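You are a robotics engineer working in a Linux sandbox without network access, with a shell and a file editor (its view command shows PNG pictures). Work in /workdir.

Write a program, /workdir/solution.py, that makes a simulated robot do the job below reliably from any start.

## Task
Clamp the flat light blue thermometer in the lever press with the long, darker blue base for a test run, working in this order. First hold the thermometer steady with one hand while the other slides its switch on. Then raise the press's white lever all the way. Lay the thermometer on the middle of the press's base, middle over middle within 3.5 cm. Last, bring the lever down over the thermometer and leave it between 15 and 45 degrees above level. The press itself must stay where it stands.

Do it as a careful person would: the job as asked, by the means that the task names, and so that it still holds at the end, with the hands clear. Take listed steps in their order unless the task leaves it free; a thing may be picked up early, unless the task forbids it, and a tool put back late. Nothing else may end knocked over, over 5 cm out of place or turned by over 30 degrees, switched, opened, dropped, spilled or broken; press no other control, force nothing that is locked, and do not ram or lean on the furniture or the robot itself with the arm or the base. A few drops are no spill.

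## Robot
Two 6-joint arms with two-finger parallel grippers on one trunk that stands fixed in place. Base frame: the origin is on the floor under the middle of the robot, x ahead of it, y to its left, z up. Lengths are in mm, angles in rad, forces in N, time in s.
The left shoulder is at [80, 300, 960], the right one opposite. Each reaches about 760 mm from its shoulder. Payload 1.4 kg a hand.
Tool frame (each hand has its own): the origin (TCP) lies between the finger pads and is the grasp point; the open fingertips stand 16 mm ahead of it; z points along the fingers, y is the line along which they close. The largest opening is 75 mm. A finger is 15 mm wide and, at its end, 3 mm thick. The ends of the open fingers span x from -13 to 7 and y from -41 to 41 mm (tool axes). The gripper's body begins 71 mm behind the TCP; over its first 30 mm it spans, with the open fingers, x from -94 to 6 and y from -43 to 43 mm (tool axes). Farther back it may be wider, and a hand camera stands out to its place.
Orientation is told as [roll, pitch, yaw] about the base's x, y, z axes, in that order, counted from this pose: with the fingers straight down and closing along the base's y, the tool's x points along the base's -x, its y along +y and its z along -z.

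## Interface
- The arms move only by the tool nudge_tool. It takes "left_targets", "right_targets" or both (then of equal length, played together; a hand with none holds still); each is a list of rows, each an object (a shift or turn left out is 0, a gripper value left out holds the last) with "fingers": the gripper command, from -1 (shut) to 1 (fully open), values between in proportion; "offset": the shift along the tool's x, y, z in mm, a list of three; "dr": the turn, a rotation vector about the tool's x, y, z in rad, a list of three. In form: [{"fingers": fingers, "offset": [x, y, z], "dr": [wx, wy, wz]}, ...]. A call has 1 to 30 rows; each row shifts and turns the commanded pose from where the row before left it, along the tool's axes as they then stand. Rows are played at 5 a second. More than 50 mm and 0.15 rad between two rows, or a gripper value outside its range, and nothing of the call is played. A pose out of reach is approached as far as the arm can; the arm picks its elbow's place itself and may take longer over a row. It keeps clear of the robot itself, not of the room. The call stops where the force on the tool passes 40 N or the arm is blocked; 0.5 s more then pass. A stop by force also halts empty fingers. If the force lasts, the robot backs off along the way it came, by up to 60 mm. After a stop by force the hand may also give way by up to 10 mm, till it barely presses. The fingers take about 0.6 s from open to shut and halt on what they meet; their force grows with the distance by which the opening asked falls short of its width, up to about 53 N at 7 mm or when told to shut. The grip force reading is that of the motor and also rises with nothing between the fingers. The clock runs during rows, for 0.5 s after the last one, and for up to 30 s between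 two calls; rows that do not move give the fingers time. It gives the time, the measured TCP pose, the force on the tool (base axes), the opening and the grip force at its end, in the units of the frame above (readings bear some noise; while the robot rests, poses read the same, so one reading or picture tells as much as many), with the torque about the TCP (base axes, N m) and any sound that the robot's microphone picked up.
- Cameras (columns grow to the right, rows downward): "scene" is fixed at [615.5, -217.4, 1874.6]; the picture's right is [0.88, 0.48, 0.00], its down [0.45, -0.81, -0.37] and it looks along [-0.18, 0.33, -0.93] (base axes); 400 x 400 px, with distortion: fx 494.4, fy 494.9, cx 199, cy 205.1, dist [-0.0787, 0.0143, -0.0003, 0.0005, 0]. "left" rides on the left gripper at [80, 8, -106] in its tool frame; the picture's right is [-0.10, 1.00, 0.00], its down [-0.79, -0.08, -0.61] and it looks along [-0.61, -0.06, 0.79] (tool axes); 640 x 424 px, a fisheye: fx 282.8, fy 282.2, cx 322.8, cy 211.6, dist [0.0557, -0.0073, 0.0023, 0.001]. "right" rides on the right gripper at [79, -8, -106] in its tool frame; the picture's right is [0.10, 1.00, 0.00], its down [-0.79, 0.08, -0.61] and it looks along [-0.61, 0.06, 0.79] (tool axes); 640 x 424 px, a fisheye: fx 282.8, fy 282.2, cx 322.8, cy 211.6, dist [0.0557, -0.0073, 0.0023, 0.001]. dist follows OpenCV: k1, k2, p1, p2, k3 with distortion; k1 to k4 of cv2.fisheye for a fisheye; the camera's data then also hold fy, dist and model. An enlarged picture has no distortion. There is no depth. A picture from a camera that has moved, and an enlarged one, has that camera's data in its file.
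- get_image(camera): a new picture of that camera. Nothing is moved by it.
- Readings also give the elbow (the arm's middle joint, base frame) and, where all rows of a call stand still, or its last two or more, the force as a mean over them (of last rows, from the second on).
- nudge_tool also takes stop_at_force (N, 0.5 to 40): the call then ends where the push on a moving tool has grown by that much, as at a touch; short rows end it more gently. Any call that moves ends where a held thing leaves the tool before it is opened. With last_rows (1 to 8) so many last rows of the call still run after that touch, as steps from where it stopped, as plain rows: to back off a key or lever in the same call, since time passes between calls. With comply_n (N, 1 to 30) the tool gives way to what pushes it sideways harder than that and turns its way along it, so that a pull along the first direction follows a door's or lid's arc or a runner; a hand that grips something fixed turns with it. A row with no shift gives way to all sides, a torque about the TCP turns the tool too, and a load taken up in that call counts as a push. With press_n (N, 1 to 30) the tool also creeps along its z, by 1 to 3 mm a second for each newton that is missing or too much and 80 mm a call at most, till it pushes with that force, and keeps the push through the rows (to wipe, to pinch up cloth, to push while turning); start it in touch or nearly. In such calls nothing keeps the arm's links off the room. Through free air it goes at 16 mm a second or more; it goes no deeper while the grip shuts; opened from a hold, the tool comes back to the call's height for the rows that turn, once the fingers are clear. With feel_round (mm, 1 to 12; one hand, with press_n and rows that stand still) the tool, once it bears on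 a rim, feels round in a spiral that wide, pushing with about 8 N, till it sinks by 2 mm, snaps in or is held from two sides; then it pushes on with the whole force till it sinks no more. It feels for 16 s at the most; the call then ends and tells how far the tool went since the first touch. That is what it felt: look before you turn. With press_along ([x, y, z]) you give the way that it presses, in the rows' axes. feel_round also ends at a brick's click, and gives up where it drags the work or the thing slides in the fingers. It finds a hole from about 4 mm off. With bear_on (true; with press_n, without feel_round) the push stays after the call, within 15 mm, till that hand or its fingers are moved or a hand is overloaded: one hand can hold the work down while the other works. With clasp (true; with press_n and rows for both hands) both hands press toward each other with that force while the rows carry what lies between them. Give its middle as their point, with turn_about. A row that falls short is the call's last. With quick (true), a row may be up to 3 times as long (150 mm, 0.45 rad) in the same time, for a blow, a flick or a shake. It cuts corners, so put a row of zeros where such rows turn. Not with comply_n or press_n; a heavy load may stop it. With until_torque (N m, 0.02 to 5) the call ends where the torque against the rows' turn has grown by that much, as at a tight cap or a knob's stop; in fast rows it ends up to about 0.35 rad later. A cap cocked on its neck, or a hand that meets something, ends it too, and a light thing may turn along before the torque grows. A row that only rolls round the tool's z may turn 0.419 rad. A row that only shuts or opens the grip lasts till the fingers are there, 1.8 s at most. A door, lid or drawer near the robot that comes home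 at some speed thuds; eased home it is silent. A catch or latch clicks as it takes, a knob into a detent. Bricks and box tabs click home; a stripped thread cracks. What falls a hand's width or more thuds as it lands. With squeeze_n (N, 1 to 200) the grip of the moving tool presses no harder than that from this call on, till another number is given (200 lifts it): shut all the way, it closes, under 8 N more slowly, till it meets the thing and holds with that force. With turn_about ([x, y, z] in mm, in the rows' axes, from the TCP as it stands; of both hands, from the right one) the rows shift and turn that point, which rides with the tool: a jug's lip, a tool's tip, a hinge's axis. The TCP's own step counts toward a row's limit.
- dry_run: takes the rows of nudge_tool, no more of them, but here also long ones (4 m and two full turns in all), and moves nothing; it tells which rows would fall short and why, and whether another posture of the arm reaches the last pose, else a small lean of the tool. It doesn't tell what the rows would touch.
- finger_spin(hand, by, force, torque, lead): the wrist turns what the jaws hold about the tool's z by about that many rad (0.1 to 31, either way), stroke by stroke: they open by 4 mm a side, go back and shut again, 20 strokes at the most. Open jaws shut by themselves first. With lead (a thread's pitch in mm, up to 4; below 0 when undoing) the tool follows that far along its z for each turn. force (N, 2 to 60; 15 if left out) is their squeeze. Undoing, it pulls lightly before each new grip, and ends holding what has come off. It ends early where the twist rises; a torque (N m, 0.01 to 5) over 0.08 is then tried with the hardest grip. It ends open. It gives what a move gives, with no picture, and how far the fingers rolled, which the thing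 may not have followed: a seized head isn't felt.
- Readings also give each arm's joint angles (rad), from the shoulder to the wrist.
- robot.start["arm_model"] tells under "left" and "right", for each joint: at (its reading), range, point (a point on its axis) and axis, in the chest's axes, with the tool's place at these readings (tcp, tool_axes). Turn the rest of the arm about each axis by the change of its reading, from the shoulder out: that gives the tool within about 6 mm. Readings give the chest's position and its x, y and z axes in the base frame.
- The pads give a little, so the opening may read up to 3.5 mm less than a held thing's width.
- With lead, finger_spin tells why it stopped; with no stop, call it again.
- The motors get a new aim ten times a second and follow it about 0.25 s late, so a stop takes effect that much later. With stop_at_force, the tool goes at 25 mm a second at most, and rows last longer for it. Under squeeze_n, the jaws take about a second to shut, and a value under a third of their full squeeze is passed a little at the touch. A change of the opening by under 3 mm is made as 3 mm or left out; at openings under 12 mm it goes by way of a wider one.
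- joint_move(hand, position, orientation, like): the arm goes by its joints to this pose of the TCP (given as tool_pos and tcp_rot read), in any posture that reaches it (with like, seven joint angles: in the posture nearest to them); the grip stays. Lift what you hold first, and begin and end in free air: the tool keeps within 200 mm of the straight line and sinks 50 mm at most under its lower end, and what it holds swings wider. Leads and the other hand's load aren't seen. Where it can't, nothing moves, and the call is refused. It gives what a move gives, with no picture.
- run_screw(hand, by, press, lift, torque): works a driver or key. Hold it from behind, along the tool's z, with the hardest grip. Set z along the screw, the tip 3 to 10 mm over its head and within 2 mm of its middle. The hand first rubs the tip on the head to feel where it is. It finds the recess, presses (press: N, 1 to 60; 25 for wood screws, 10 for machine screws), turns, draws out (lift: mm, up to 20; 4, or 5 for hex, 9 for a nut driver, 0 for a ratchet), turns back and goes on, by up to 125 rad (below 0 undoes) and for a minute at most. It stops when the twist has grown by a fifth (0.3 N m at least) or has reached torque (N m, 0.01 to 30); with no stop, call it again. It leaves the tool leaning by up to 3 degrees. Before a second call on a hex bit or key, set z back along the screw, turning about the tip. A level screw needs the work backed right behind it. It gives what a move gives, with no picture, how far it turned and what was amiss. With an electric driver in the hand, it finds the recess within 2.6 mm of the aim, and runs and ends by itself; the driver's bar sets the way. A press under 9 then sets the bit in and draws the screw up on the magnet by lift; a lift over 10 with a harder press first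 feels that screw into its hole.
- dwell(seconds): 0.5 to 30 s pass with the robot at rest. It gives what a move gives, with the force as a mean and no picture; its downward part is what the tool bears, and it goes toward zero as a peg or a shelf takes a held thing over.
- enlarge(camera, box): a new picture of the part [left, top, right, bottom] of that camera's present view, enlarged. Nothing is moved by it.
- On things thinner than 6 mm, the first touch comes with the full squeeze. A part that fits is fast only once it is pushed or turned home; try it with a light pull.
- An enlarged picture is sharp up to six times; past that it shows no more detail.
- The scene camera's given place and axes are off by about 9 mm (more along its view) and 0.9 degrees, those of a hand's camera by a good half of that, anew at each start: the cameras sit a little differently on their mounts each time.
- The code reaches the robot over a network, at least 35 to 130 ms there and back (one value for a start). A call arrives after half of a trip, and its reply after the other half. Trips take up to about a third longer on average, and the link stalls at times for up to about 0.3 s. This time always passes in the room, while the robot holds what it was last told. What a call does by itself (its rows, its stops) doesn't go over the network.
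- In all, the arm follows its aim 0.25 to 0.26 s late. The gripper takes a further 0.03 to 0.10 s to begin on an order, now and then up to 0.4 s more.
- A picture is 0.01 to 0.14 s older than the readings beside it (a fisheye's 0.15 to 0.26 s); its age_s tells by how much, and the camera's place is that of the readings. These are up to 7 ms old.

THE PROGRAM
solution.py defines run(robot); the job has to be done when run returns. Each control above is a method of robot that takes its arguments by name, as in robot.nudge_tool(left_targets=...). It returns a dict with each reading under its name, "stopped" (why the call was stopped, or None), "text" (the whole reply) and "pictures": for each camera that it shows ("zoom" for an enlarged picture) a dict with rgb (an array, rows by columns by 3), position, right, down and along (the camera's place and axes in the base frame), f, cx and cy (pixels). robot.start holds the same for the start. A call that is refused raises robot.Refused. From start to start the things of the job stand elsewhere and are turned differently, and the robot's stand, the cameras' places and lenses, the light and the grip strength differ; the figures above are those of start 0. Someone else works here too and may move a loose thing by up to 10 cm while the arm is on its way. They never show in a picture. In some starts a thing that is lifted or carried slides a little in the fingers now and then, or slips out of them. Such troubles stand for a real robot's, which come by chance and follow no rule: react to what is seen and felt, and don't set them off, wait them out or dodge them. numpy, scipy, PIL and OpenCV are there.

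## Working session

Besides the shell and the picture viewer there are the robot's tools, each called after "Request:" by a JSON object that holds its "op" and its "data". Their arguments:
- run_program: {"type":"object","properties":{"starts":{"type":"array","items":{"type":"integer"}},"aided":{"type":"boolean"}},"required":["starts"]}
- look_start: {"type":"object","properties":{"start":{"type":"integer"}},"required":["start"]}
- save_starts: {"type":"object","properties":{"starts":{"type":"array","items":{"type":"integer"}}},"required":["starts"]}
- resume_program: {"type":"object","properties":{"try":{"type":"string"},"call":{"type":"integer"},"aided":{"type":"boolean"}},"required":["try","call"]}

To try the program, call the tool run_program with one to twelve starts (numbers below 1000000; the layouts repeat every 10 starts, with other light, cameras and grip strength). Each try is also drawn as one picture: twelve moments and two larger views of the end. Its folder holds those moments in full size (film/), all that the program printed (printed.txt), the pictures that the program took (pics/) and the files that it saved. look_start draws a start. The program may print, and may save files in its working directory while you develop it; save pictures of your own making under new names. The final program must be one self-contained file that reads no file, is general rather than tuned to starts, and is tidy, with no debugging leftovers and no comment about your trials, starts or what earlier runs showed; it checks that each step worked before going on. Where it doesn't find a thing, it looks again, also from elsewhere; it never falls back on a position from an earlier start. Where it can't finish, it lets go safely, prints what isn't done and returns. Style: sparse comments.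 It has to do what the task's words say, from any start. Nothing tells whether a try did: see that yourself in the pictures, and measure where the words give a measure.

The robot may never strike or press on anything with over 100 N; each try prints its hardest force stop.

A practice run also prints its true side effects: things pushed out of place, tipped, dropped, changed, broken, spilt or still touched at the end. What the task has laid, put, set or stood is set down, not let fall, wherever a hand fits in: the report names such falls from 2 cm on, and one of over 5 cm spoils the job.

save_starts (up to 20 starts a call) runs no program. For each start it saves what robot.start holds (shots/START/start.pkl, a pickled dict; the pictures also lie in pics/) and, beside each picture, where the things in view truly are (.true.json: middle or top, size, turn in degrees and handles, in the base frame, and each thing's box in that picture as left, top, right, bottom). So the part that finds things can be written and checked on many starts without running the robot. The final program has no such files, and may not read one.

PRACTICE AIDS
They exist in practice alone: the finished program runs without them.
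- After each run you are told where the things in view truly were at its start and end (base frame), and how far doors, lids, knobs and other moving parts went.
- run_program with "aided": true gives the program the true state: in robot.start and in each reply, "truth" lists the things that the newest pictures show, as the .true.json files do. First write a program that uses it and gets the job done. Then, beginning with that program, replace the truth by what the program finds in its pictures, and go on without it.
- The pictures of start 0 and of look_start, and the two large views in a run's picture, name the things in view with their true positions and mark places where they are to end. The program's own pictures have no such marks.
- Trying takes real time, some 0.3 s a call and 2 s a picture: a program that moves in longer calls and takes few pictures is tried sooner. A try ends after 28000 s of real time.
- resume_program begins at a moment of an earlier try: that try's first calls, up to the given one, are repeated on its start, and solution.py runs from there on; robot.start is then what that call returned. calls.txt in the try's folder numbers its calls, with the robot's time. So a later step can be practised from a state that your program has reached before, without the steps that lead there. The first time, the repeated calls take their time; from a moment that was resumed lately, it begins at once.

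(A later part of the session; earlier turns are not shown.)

```bash
cd /workdir && wc -l src/*.py dev/hook.py && cat src/g_job.py
```

```text
  164 src/a_base.py
  136 src/b_shape.py
  315 src/c_see.py
  223 src/d_move.py
  152 src/e_lever.py
  140 src/f_thermo.py
  414 src/g_job.py
   57 dev/hook.py
 1601 total


# ---------------------------------------------------------------- the job

class Job(Body):
    SIZE = {'press': 150, 'thermometer': 75}

    def __init__(self, robot):
        super().__init__(robot)
        self.effort = self.last_view = None
        self.slid, self.goes_here = False, 0

    # Finding things

    def middle(self, kind):
        return place(self.world.thing(kind) @ shift(z=11 if kind == 'thermometer' else 25 + 40 * self.world.joint(kind)))

    def look(self, side, kind, radius=None, swing=rad(20)):
        w, loose = self.world, kind == 'thermometer' or radius is not None
        view = self.view(side, self.middle(kind), self.SIZE[kind])
        needed = 0.52 if kind == 'press' else 0.66 if side == 'scene' else 0.55
        seen = w.see(view, kind, radius or (130 if loose else 15), swing if loose else rad(4), needed)
        if seen and kind == 'thermometer':
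            self.last_view = view
        return seen and (kind == 'thermometer' or not loose or w.see_lever(view))

    def inspect(self, side, kind, radius=None, swing=rad(20)):
        """Look at a thing with a hand's camera, from up to three places."""
        towards, lean, spin = grid(rad(np.arange(0, 360, 20)), rad([30, 45, 60]), rad([-90, -45, 0, 45, 90]))
        T = pose(p=self.middle(kind)) @ leaning(towards, lean, spin) @ shift(z=-130)
        q, ok = self.arms[side].solve(T)
        ok &= (self.room(side, q, 75, other=self.balls(OTHER[side])) > 25) & (q[:, 2] > 0.4)
        cost = norm(q - self.q(side)) - 0.01 * (T @ shift(80, 0, -106))[:, 2, 3]
        seen = False
        for _ in range(3):
            if ok.any() and not seen:
                i = np.where(ok, cost, np.inf).argmin()
                self.travel(side, T[i])
                seen = self.look(side, kind, radius, swing)
                ok &= norm(q - q[i]) > 0.9
        self.park(side)
        return seen

    def places(self, kind):
        """The likeliest places of a thing in a new whole scene picture, then in the first one."""
        w = self.world
        for fresh in (True, False):
            w.x[THING[kind]] = [550, 0, 0, w.x[LEVER]] if kind == 'press' else [550, 0, 0, 0, 0, 0]
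            view = self.view('scene') if fresh else View(self.robot.start['pictures']['scene'])
            yield from [guess[THING[kind]] for guess in w.search(view, kind, w.x, 400, rad(np.arange(0, 360, 4)))]

    def locate(self, kind):
        """Find a thing from above or, failing that, with the hands' cameras."""
        w, swing = self.world, np.pi if kind == 'thermometer' else rad(20)
        for side in SIDES:
            self.park(side)
        tried = [w.x[THING[kind]]] if w.x[THING[kind]].any() else []
        if tried and self.look('scene', kind, 30, swing):
            return
        for guess in self.places(kind):
            tried.append(guess)
            w.loosen(kind, guess)
            if self.look('scene', kind, 30, swing):
                return
        for guess in tried[:3]:
            w.loosen(kind, guess)
            for side in SIDES[::1 if guess[1] > 0 else -1]:
                if self.inspect(side, kind, 170, np.pi):
                    return
        w.loosen(kind, tried[0])
        raise Failed(f'the {kind} was not found')

    def survey(self):
        w, pictures = self.world, self.robot.start['pictures']
        for side in SIDES:
            w.see_fingers(View(pictures[side], side, self.arms[side], self.reading(side)), self.gap(side))
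            raised = shift(10, 0, 150) @ pose(p=place(self.tool(side))) @ leaning(0, rad(25))
            self.rest[side] = self.arms[side].solve(raised)[0]
        self.send({side: [self.arms[side].solve(shift(z=70) @ self.tool(side))[0], self.rest[side]] for side in SIDES})
        for kind in THING:
            self.locate(kind)
        self.bare = w.bare_counter(self.view('scene'))
        for side in SIDES:
            self.inspect(side, 'press', 35, rad(8))
        self.locate('thermometer')
        corners = np.vstack([carry(w.thing('press'), vec(*grid([-100, 100], [-40, 40]), 0)),
                             carry(w.thing('thermometer'), vec(*grid([-55, 55], [-22, 22]), 0))])
        self.front, self.back = corners[:, 0].min(), corners[:, 0].max() + 15
        say('SURVEY', truth())

    def park(self, side):
        if norm(self.q(side) - self.rest[side]) > 0.15:
            self.travel(side, self.arms[side].tool(self.rest[side]), self.gap(side))
        self.restate(side)

    def let_go(self, side, gap=None, back=0, up=0):
        """Ease off, open and withdraw."""
        if np.abs(self.led(side) - self.q(side)).max() > rad(2):
            self.send({side: [self.q(side)]}, 0.6)
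        self.restate(side)
        if gap:
            self.fingers(side, gap)
        self.line(side, shift(z=up) @ self.tool(side) @ shift(z=-back))

    # The thermometer

    def straddle(self, side, G, gap):
        """Bring the open fingers around the thermometer, looking for it at each stage of the way."""
        w, arm = self.world, self.arms[side]

        def target():
            if np.isinf(reach(self, side, w.thing('thermometer')[None], (G[None], np.zeros(1)), gap, -3)[1]):
                raise Failed('the thermometer no longer lies as planned')
            return w.thing('thermometer') @ G

        def in_place(T, within):
            seen = self.look(side, 'thermometer')
            miss = inv(T) @ w.thing('thermometer') @ G
            return seen, norm(place(miss)) < within and norm(rotvec(miss)) < rad(within)

        far = shift(z=HOVER) @ target() @ shift(z=-45)
        q, ok = arm.solve(far)
        known = ok and self.room(side, q, gap, other=self.balls(OTHER[side])) > 5
        if known:
            self.travel(side, far, gap)
            known = self.look(side, 'thermometer')
        for _ in range(4):
            T = target()
            self.travel(side, shift(z=HOVER) @ T, gap)
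            seen, still = in_place(T, 9)
            if not (seen or known):
                break
            if still:
                T = target()
                self.line(side, shift(z=HOVER / 2) @ T)
                self.line(side, T)
                self.settle(side, T)
                if in_place(T, 5)[1]:
                    say('  straddle', side, place(inv(w.thing('thermometer')) @ self.tool(side)) - place(G), rel(self, side, G))
                    return
                self.let_go(side, up=HOVER)
            known = False
        raise Failed('the thermometer was not where the fingers went')

    def grasp(self, side, G):
        self.park(OTHER[side])
        self.straddle(side, G, BODY_GAP)
        self.fingers(side, 0, 30)
        say('  grasp', self.gap(side), truth())
        if not 38 < self.gap(side) < 47:
            raise Failed('the grip missed the thermometer')

    def move_thermometer(self, side, G, goal):
        w = self.world
        say('LEG', side, show(G), place(goal), deg(heading(goal)))
        goal = inv(w.thing('press')) @ goal
        try:
            self.grasp(side, G)
            start, floor = w.thing('thermometer'), w.top + G[2, 3]
            way = carry_way(self, side, G, start, w.thing('press') @ goal)
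            if way is None:
                raise Failed('no free way for the thermometer')
            if not self.convey(side, way, THERMOMETER_WEIGHT) or self.gap(side) < 36:
                w.put(self.tool(side) @ inv(G))
                self.fingers(side, 0, 30)
                if self.gap(side) < 36:
                    raise Failed('the thermometer slipped out of the fingers')
                self.line(side, shift(z=floor - self.tool(side)[2, 3]) @ self.tool(side), 0.15)
                raise Failed('the hand was held up with the thermometer')
            w.put(self.tool(side) @ inv(G), True)
            if self.look(side, 'thermometer', 30):
                T, tool = w.thing('thermometer'), self.tool(side)
                G = pose((turn(z=-heading(T)) @ tool)[:3, :3], place(inv(T) @ tool))
            say('  hover', self.gap(side), show(G), truth())
            if goal[2, 3] > 5:
                self.look('scene', 'press', 30)
                self.look(side, 'press')
            T = w.thing('press') @ goal @ G
            self.settle(side, shift(z=9) @ T)
            self.line(side, shift(z=-2) @ T, 0.15)
            w.put(w.thing('press') @ goal, True)
        finally:
            self.let_go(side, BODY_GAP, up=HOVER)
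        if not self.look(side, 'thermometer'):
            self.locate('thermometer')
        say('  down', place(inv(w.thing('press') @ goal) @ w.thing('thermometer')), truth())

    def slide_switch(self, holder, H, P):
        """One hand holds the far end; the other pinches the switch toward the body's side."""
        w, side = self.world, OTHER[holder]
        say('SWITCH', holder, show(H), show(P))
        try:
            self.grasp(holder, H)
            try:
                self.straddle(side, P, PINCH_GAP)
                self.fingers(side, 0, 3)
                say('  touch', self.gap(side), truth())
                along = pose(p=-0.4 * SWITCH_WAY * w.thing('thermometer')[:3, 1]) @ self.tool(side)
                for force in (24, 36, 50):
                    self.send({side: [self.arms[side].solve(along)[0]]}, gaps={side: 0}, rest=9, squeeze_n=force)
                    say('  pinch', force, self.gap(side), truth(self, side))
                    if self.gap(side) < 29.5:
                        break
                self.slid = self.gap(side) < 33
            finally:
                self.let_go(side, PINCH_GAP, up=HOVER)
            self.park(side)
        finally:
            self.let_go(holder, BODY_GAP, up=HOVER)
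        self.locate('thermometer')
        say('  display', w.display_contrast(self.last_view), truth())

    def is_on(self):
        if self.slid and self.world.display_contrast(self.last_view) > 0.25:
            self.world.switch = SWITCH_WAY
        return self.world.switch > 0

    def switch_on(self):
        leg, grips = plan_switch(self, 2 * self.goes_here)
        self.goes_here = 0 if leg else self.goes_here + 1
        if leg:
            self.move_thermometer(*leg)
        else:
            self.slide_switch(*grips)

    def is_laid(self, within=26):
        T = inv(self.world.thing('press')) @ self.world.thing('thermometer')
        return norm(place(T @ shift(z=11))[:2]) < within and abs(T[2, 3] - BASE_TOP - 2) < 9 and T[2, 2] > np.cos(rad(14))

    def lay(self):
        self.move_thermometer(*plan_leg(self, *beds(self)))
        for kind in THING:
            self.locate(kind)

    # The lever

    def approach(self, side, local, gap, free_standing=False):
        """Bring the hand to a pose on the press, looking as it comes nearer."""
        w, arm, seen = self.world, self.arms[side], False
        for back in (65, 30):
            T = w.thing('press') @ local @ shift(z=-back)
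            q, ok = arm.solve(T)
            if back == 30 or ok and self.room(side, q, gap, other=self.balls(OTHER[side])) > 0:
                self.travel(side, T, gap)
                seen |= self.look(side, 'press')
        say('  approach', side, seen)
        if free_standing and not seen:
            raise Failed('the holding hand did not see the press')
        T = w.thing('press') @ local
        if not (self.line(side, T) and self.settle(side, T)):
            say('  miss', place(inv(w.thing('press')) @ self.tool(side)) - place(local), deg(self.led(side) - self.q(side)))
            raise Failed(f'the {side} hand did not get to the press')

    def push(self, side, q, force, at):
        return q + (1 + FLEX) * self.arms[side].wind_up(q, force, at)

    def tip(self, side):
        T = self.tool(side)
        return carry(T, fingertip(T)[None])[0]

    def hold_down(self, side, H, weight):
        """Rest the shut fingers on the base and bear on it."""
        self.approach(side, shift(z=3) @ H, 0, True)
        self.line(side, shift(z=-8) @ self.tool(side), 0.2)
        touch = self.tip(side)
        bears = self.send({side: [self.push(side, self.q(side), -weight * EZ, touch)]}, 0.6)
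        say('  hold', carry(inv(self.world.thing('press')), np.array([touch, self.tip(side)])).ravel(), self.state[side + '_ft_force'], truth())
        if not bears or self.tip(side)[2] < self.world.top + 6 or norm(self.tip(side) - touch) > 14:
            raise Failed('the holding hand found no footing on the base')

    def lead_lever(self, plan):
        """Take the gripped lever round in small steps, with the force it needs and the holding hand's answer."""
        w, holder, lifter, sign = self.world, plan.holder, OTHER[plan.holder], plan.style.sign
        press, angle = w.thing('press'), w.joint('press')
        axes, arm, efforts = press[:3, :3], self.arms[lifter], np.arange(0, 29, 0.25)
        G = inv(press @ lever_frame(angle)) @ self.tool(lifter)
        held, spot = self.q(holder), self.tip(holder)
        effort, lead, stuck, extra, firm = max((self.effort or 0) - 6, 2), rad(1.5), 0, 5, False
        try:
            for _ in range(120):
                ahead = angle + sign * lead
                point, force = lever_load(ahead, plan.style)
                q, now = arm.solve(press @ lever_frame(np.array([ahead, angle])) @ G)[0]
                forces = efforts[:, None] * force
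                safe = efforts[stands(point, forces, carry(inv(press), spot[None]), answer(forces, plan.weight, plan.friction))]
                # Near the limit of the hold, the wrist's torque takes over a part of the force.
                twist = np.clip(efforts - 0.7 * safe.max(initial=0), 0, MOST_TWIST)[:, None]
                at_grip, at_hinge = self.push(lifter, q, axes @ force, carry(press, np.array([point, HINGE]))) - q
                wound = efforts[:, None] * at_grip - twist * at_hinge
                pulls = q + wound + arm.drag(q, wound) * np.clip((q - now) / rad(0.4), -1, 1)
                braces = self.push(holder, held, answer(forces - twist * force, plan.weight, plan.friction) @ axes.T, spot)
                allowed = (strain(arm, now, pulls - now) < 1.05) & (efforts * norm(force) < MOST_FORCE)
                allowed &= apart(coarse(arm, pulls, 20), coarse(self.arms[holder], braces, 0)) > -6
                near_stop = sign > 0 and angle > LEVER_UP - rad(6)
                if near_stop:
                    allowed &= efforts < (self.effort or 15) + extra
                most = efforts[np.logical_and.accumulate(allowed)].max(initial=0)
                effort = min(effort, most)
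                if twist[round(4 * effort), 0] > 1.5 and not firm:
                    self.fingers(lifter, 0)
                    firm = True
                if not self.send({holder: [braces[round(4 * effort)]], lifter: [pulls[round(4 * effort)]]}, 0.2):
                    raise Failed('the arms were stopped at the lever')
                drift = (self.tip(holder) - spot) @ axes
                p = carry(inv(press), place(self.tool(lifter))[None])[0] - drift * [sign * drift[0] > 0, 1, 0] - HINGE
                was, angle = angle, np.arctan2(p[2], -p[0]) - np.arctan2(G[2, 3], -G[0, 3])
                w.x[LEVER] = angle
                astray = carry(inv(lever_frame(angle)), (p + HINGE)[None])[0] - place(G)
                say(step(self, lifter, effort, most, angle, astray, drift, press, G, twist[round(4 * effort), 0]))
                if norm(drift[:2]) > 8 or abs(drift[2]) > 7 or norm(astray) > 15 or self.gap(lifter) < 8:
                    raise Failed('the press or the grip gave way')
                gain = deg(sign * (angle - was))
                stuck = stuck + 1 if gain < 0.5 else 0
                if gain > 1.5:
                    self.effort, extra = effort, 1.5
                elif stuck and effort > (self.effort or 12) and not near_stop:
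                    self.effort = effort
                if sign * (plan.end - angle) < rad(1.5 if plan.end < LEVER_UP - 0.01 else -1.5):
                    return
                if stuck > (1 if near_stop else 3) and effort >= most:
                    if near_stop:
                        return
                    raise Failed('the lever did not give')
                # Whatever gives way, a soft arm follows it far: so the force grows slowly.
                notch = min(2, 12 / norm(place(arm.tool(q + wound[4]) - arm.tool(q))))
                effort = max(effort + notch * (1 if stuck else np.clip((deg(lead) - gain - 0.5) / 2, -1, 0.75)), 0)
                lead = rad(np.clip(min(gain + 1.2, deg(sign * (plan.end - angle))), 1.5, 4))
        finally:
            say(flush())
            self.send({holder: [self.push(holder, self.q(holder), -0.5 * plan.weight * EZ, spot)], lifter: [self.q(lifter)]}, 0.5)

    def withdraw(self, side, gap, up):
        """Let go of the press and back off as far as there is room."""
        arm, backs = self.arms[side], np.arange(65, 30, -10)
        q, ok = arm.solve(shift(z=up) @ self.tool(side) @ shift(z=-backs))
        ok &= self.room(side, q, gap or 0, other=self.balls(OTHER[side])) > -5
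        self.let_go(side, gap, backs[ok].max(initial=35), up)

    def stroke(self, goal):
        w = self.world
        for side in SIDES:
            self.park(side)
        plan = plan_stroke(self, w.joint('press'), goal, 20 if self.effort is None else self.effort + 6)
        lifter = OTHER[plan.holder]
        say('STROKE', deg(w.joint('press')), plan_stroke.info, 'gz', plan.grip[:3, 2], 'hz', plan.hold[:3, 2])
        try:
            self.hold_down(plan.holder, plan.hold, plan.weight)
            try:
                self.approach(lifter, lever_frame(w.joint('press')) @ plan.grip, LEVER_GAP)
                self.fingers(lifter, 0, (18 + 12 * abs(plan.grip[1, 1])) / np.cos(plan.style.slant))
                say('  grip', self.gap(lifter), truth())
                if not 9 < self.gap(lifter) < 27:
                    raise Failed('the grip missed the lever')
                self.lead_lever(plan)
            finally:
                self.withdraw(lifter, LEVER_GAP, 0)
                w.P[THING['press'], THING['press']] += np.square([5, 5, 0.05, 0.06])
                self.look(plan.holder, 'press')
                self.park(lifter)
        finally:
            self.withdraw(plan.holder, None, 8)
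        self.locate('press')
        self.look('scene', 'thermometer', 30)
        say('  END', deg(w.joint('press')), truth())

    def is_raised(self):
        return self.world.joint('press') > LEVER_UP - rad(2.5)

    def is_lowered(self):
        return rad(21) < self.world.joint('press') < rad(40)

    # The whole

    def until(self, done, attempt, tries):
        trouble, lost = 'it made no headway', False
        for left in range(tries, -1, -1):
            try:
                for kind in THING if lost else ():
                    self.locate(kind)
                lost = False
                if done():
                    self.setbacks = 0
                    return
                if left:
                    attempt()
            except (Failed, self.robot.Refused) as failure:
                trouble, lost = failure, True
                say('FAILED', failure, truth())
                self.setbacks += 1
        raise Failed(trouble)


def run(robot):
    job = Job(robot)
    steps = [('switching the thermometer on', job.is_on, job.switch_on),
             ('raising the lever', job.is_raised, lambda: job.stroke(LEVER_UP)),
             ('laying the thermometer on the base', job.is_laid, job.lay),
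             ('lowering the lever', job.is_lowered, lambda: job.stroke(rad(32)))]
    to_do = steps[:]
    try:
        job.survey()
        for _ in range(2):
            while to_do:
                job.until(*to_do[0][1:], 12)
                to_do.pop(0)
            to_do = steps[1:]
            job.locate('thermometer')
            if job.is_laid(33):
                say('FINAL', truth())
                return
        raise Failed('the thermometer has left the middle of the base')
    except (Failed, robot.Refused) as failure:
        print(f"Not done: {', '.join(name for name, _, _ in to_do)} ({failure}).")
    say('FINAL', truth())
```

```bash
cd /workdir && cat src/e_lever.py && diff -r /tmp/src_031 src
```

```text
# ---------------------------------------------------------------- planning the lever

GRIP_RADIUS, LEVER_GAP, PRESS_WEIGHT, COUNTER_FRICTION, MOST_FORCE, MOST_TWIST = 171, 46, 7, 0.2, 32, 6
EFFORTS = np.arange(4, 31, 2.0)
# slant: how far the force on the lever may be turned from its arc toward the vertical; spots: where the base is held
Style = namedtuple('Style', 'sign slant spots')
STYLES = [Style(1, 0, [-76, -66, -54, -40]), Style(1, rad(25), [-70, -56, -40, -24]), Style(1, rad(40), [-70, -56]),
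          Style(-1, rad(33), [-74, -58]), Style(-1, rad(22), [-58, -50]), Style(-1, rad(10), [31, 38])]
Stroke = namedtuple('Stroke', 'holder hold weight friction grip style end')


def strain(arm, q, lead):
    """Above 1, leading the joints by this much is more than the arm allows."""
    T, pts, axes = arm.chain(q)
    swing = (lead[..., None] * axes).sum(-2)
    way = (lead[..., None] * np.cross(axes, place(T)[..., None, :] - pts)).sum(-2)
    within = (arm.room(q + lead) > 0.03) & ((q + lead)[..., 2] > 0.25)
    return np.where(within, np.maximum(norm(way) / 185, norm(swing) / rad(36)), 9)


def lever_load(angle, style):
    """Grip point, and the force there for each newton along the arc."""
    L = lever_frame(angle)
    slant = np.clip(np.minimum(angle, 1.6 * (LEVER_UP - angle)) if style.sign > 0 else angle, 0, style.slant)
    return place(L @ shift(-GRIP_RADIUS)), style.sign * (L[..., :3, 2] - np.tan(slant)[..., None] * L[..., :3, 0])


def answer(force, weight, friction):
    """The holding hand's force: down, and against the lever's level force as far as its friction allows."""
    return vec(-np.clip(0.8 * force[..., 0], -friction * weight, friction * weight), 0, -weight)


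def stands(point, force, spot, brace):
    """Whether the press neither tips nor slides under the two hands' forces."""
    total = force + brace - PRESS_WEIGHT * EZ
    moment = np.cross(point, force) + np.cross(spot, brace)
    load = -total[..., 2]
    push = np.hypot(total[..., 0], moment[..., 2] / 100)
    return (np.abs(moment[..., 0]) < 30 * load) & (np.abs(moment[..., 1]) < 88 * load) & (push < COUNTER_FRICTION * load)


def fingertip(T):
    """The lowest point of the shut fingers, in the tool frame."""
    slope = -T[..., 2, 0]
    return vec(-3 + 8 * np.clip(slope / 0.15, -1, 1), 3 * np.clip(-T[..., 2, 1] / 0.15, -1, 1), 16)


def holds(body, side, angles, style):
    """Ways to hold the base down: pose, joint angles (at rest, bearing, bracing), weight, friction, efforts allowed, cost."""
    arm, press = body.arms[side], body.world.thing('press')
    x, y, towards, lean, spin = grid(style.spots, np.arange(-21, 22, 7), rad(np.arange(0, 360, 15)),
                                     rad([10, 18, 25, 32, 38, 48, 54, 60]), rad([-115, -90, -60, -30, 0, 30, 60, 90, 115]))
    spot, R = vec(x, y, BASE_TOP), leaning(towards, lean, spin)
    T = pose(p=spot) @ R @ pose(p=-fingertip(R))
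    q, ok = arm.solve(press @ T)
    keep = ok & (q[:, 2] > 0.5) & arm.solve(press @ T @ shift(z=-40))[1]
    T, q, spot, towards, lean, spin = (v[keep] for v in (T, q, spot, towards, lean, spin))
    friction = np.where(lean < rad(40), 0.55, 0.15)  # leaning further, the fingers touch with their smooth sides
    down, across = (arm.wind_up(q, f, carry(press, spot)) for f in (-EZ, -style.sign * press[:3, 0]))
    weight = np.zeros(len(q))
    for newtons in range(8, 33):
        worst = np.maximum(strain(arm, q, newtons * down), strain(arm, q, newtons * (down + friction[:, None] * across)))
        weight[(worst < 0.98) & (newtons * np.hypot(1, friction) < MOST_FORCE + 1)] = newtons
    effort, free = np.zeros((len(q), len(angles))), np.zeros(len(q), bool)
    hovering = arm.solve(shift(z=2) @ press @ T)[0]
    for k in np.argsort(angles):
        point, force = lever_load(angles[k], style)
        force = EFFORTS[:, None] * force
        able = stands(point, force, spot[:, None], answer(force, weight[:, None], friction[:, None]))
        i = np.flatnonzero(~free & able.any(1))
        free[i] = body.room(side, hovering[i], 0, body.scene(angles[k])) > 0
        effort[:, k] = (able * EFFORTS).max(1) * free
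    tight = np.zeros(len(q))
    tight[free] = 0.3 * np.maximum(10 - body.room(side, hovering[free], 0, {'thermometer': body.scene()['thermometer']}), 0)
    rank = effort.sum(1) / np.maximum((effort > 0).sum(1), 1) + 0.1 * weight - 0.5 * np.abs(q[:, 4]) - tight + body.whim(len(q))
    order = np.argsort(-rank)
    order = order[effort[order].max(1) > 0]
    kinds = vec(spot[:, 0], np.round(towards / rad(30)), np.round(spin / rad(60)), friction, np.minimum((effort == 0).sum(1), 2))
    best = order[np.sort(np.unique(kinds[order], axis=0, return_index=True)[1])][:350]
    T, q, weight, friction, effort, tight, down, across = (v[best] for v in (T, q, weight, friction, effort, tight, down, across))
    leads = weight[:, None, None] * np.stack([down, down + friction[:, None] * across], 1)
    return T, q[:, None] + (1 + FLEX) * np.pad(leads, ((0, 0), (1, 0), (0, 0))), weight, friction, effort, tight


def lever_grips(body, side, angles, style, needed):
    """Grips on the lever; at each angle their joint angles (at rest, pulling), effort allowed and awkwardness."""
    arm, press = body.arms[side], body.world.thing('press')
    roll, pitch, flip = grid(rad(np.arange(-180, 180, 15)), rad(np.arange(-60, 91, 15)), [0, np.pi])
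    G = shift(-GRIP_RADIUS) @ turn(x=roll) @ turn(y=-pitch) @ pose(DOWN) @ turn(z=flip) @ shift(5, 0, -1)
    T = press @ lever_frame(angles) @ G[:, None]
    q, ok = arm.solve(T)
    back, back_ok = arm.solve(T @ shift(z=-35))
    ok &= back_ok & (q[..., 2] > 0.5)
    for k, angle in enumerate(angles):
        i, scene = np.flatnonzero(ok[:, k]), body.scene(angle)
        ok[i, k] = np.minimum(body.room(side, q[i, k], LEVER_GAP, scene), body.room(side, back[i, k], LEVER_GAP, scene)) > 1
    G, q, roll, ok = (v[ok.any(1)] for v in (G, q, roll, ok))
    point, force = lever_load(angles, style)
    lead = arm.wind_up(q, force @ press[:3, :3].T, carry(press, point))
    rate = (arm.solve(press @ lever_frame(angles + 0.01 * style.sign) @ G[:, None])[0] - q) / 0.01
    drag = arm.drag(q, 14 * lead) * np.sign(rate)
    loss = dot(drag * STIFFNESS, rate) * 1000 / GRIP_RADIUS
    effort = np.max([newtons * (strain(arm, q, newtons * lead + 2 * drag) < 1) for newtons in EFFORTS], 0)
    effort = np.minimum(effort, MOST_FORCE / norm(force))
    twist = np.where(np.abs(np.cos(roll)) < 0.1, 1, 2.5 * np.sin(roll) ** 2)  # a grip across the corners rolls the press
    awkward = 0.12 * loss + 6 * np.maximum(np.abs(q[..., 4]) - 1, 0) + (twist + 2 * body.whim(len(G)))[:, None]
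    pulling = q + drag + (1 + FLEX) * np.minimum(effort, needed)[..., None] * lead
    return G, q, pulling, (effort - 0.15 * loss) * ok, awkward


def plan_stroke(body, start, end, needed):
    """The first of up to three strokes that take the lever from start to end with the most force in hand."""
    angles = np.linspace(start, end, max(2, int(np.ceil(abs(end - start) / rad(10.5))) + 1))
    options = {}
    for holder, style in [(side, style) for side in SIDES for style in STYLES if style.sign * (end - start) > 0]:
        lifter = OTHER[holder]
        G, ql, pulling, lifted, awkward = lever_grips(body, lifter, angles, style, needed)
        g, k = np.nonzero(lifted > 0)
        if not len(g):
            continue
        lifting = arm_balls(body.arms[lifter], ql[g, k], LEVER_GAP)
        aims = [coarse(body.arms[lifter], q[g, k], 20) for q in (ql, pulling)]
        jumps = np.abs(np.diff(ql, axis=1)).max(-1) > rad(45)
        for H, qh, weight, friction, held, tight in zip(*holds(body, holder, angles, style)):
            space = np.full(lifted.shape, -1.0)
            # The robot also keeps the arms' aims apart, and these lie far beyond the hands.
            space[g, k] = np.min([apart(lifting, arm_balls(body.arms[holder], qh[0], 0))]
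                                 + [apart(aim, coarse(body.arms[holder], q, 0)) for aim, q in zip(aims, qh[1:])], 0)
            power = np.minimum(lifted, 1.15 * held)
            value = np.minimum(power, needed) + np.minimum(power, 0.75 * needed) + 0.25 * np.minimum(held, needed + 5)
            value += 0.1 * lifted + 0.15 * np.minimum(space, 20) - awkward - tight
            value[(space < 0) | (power <= 0)] = -np.inf
            for i in range(len(angles)):
                for j in range(i + 1, len(angles)):
                    least = np.where(jumps[:, i:j].any(1), -np.inf, value[:, i:j + 1].min(1))
                    if least.max() > options.get((i, j), (-np.inf,))[0]:
                        options[i, j] = least.max(), Stroke(holder, H, weight, friction, G[least.argmax()], style, angles[j]), (lifted[least.argmax(), i:j + 1].min(), held[i:j + 1].min()), awkward[least.argmax(), i:j + 1].max(), space[least.argmax(), i:j + 1].min()
    last = len(angles) - 1
    cuts = [(0, last)] + [(0, i, last) for i in range(1, last)]
    cuts += [(0, i, j, last) for i in range(1, last) for j in range(i + 1, last)]

    def worth(cut):
        values = [options.get(part, (-30,))[0] for part in zip(cut, cut[1:])]
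        return min(values) + 0.2 * np.mean(values) - 2 * len(values) - 100 * (cut[:2] not in options)

    cut = max(cuts, key=worth)
    if cut[:2] not in options:
        raise Failed('the lever is out of reach for two hands')
    plan_stroke.info = ' '.join(f'[{deg(angles[j]):.0f}{o[1].holder[0]} l{o[2][0]:.0f} h{o[2][1]:.0f} a{o[3]:.1f} s{o[4]:.0f} W{o[1].weight:.0f}{"+" if o[1].friction > .3 else "-"} sl{deg(o[1].style.slant):.0f}]' if o else '[none]' for i, j in zip(cut, cut[1:]) for o in [options.get((i, j))])
    return options[cut[:2]][1]
diff -r /tmp/src_031/e_lever.py src/e_lever.py
5c5
< GRIP_RADIUS, LEVER_GAP, PRESS_WEIGHT, COUNTER_FRICTION, MOST_FORCE = 171, 46, 7, 0.2, 32
---
> GRIP_RADIUS, LEVER_GAP, PRESS_WEIGHT, COUNTER_FRICTION, MOST_FORCE, MOST_TWIST = 171, 46, 7, 0.2, 32, 6
9c9
< STYLES = [Style(1, 0, [-82, -70, -56, -40]), Style(1, rad(25), [-70, -56, -40, -24]), Style(1, rad(40), [-70, -56]),
---
> STYLES = [Style(1, 0, [-76, -66, -54, -40]), Style(1, rad(25), [-70, -56, -40, -24]), Style(1, rad(40), [-70, -56]),
63c63
<     for newtons in range(8, 33, 2):
---
>     for newtons in range(8, 33):
65c65
<         weight[(worst < 0.94) & (newtons * np.hypot(1, friction) < MOST_FORCE + 1)] = newtons
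---
>         weight[(worst < 0.98) & (newtons * np.hypot(1, friction) < MOST_FORCE + 1)] = newtons
diff -r /tmp/src_031/g_job.py src/g_job.py
278c278
<         effort, lead, stuck, extra = max((self.effort or 0) - 6, 2), rad(1.5), 0, 5
---
>         effort, lead, stuck, extra, firm = max((self.effort or 0) - 6, 2), rad(1.5), 0, 5, False
284c284,289
<                 wound = efforts[:, None] * (self.push(lifter, q, axes @ force, carry(press, point[None])[0]) - q)
---
>                 forces = efforts[:, None] * force
>                 safe = efforts[stands(point, forces, carry(inv(press), spot[None]), answer(forces, plan.weight, plan.friction))]
>                 # Near the limit of the hold, the wrist's torque takes over a part of the force.
>                 twist = np.clip(efforts - 0.7 * safe.max(initial=0), 0, MOST_TWIST)[:, None]
>                 at_grip, at_hinge = self.push(lifter, q, axes @ force, carry(press, np.array([point, HINGE]))) - q
>                 wound = efforts[:, None] * at_grip - twist * at_hinge
286c291
<                 braces = self.push(holder, held, answer(efforts[:, None] * force, plan.weight, plan.friction) @ axes.T, spot)
---
>                 braces = self.push(holder, held, answer(forces - twist * force, plan.weight, plan.friction) @ axes.T, spot)
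293a299,301
>                 if twist[round(4 * effort), 0] > 1.5 and not firm:
>                     self.fingers(lifter, 0)
>                     firm = True
301c309
<                 say(step(self, lifter, effort, most, angle, astray, drift, press, G))
---
>                 say(step(self, lifter, effort, most, angle, astray, drift, press, G, twist[round(4 * effort), 0]))
```

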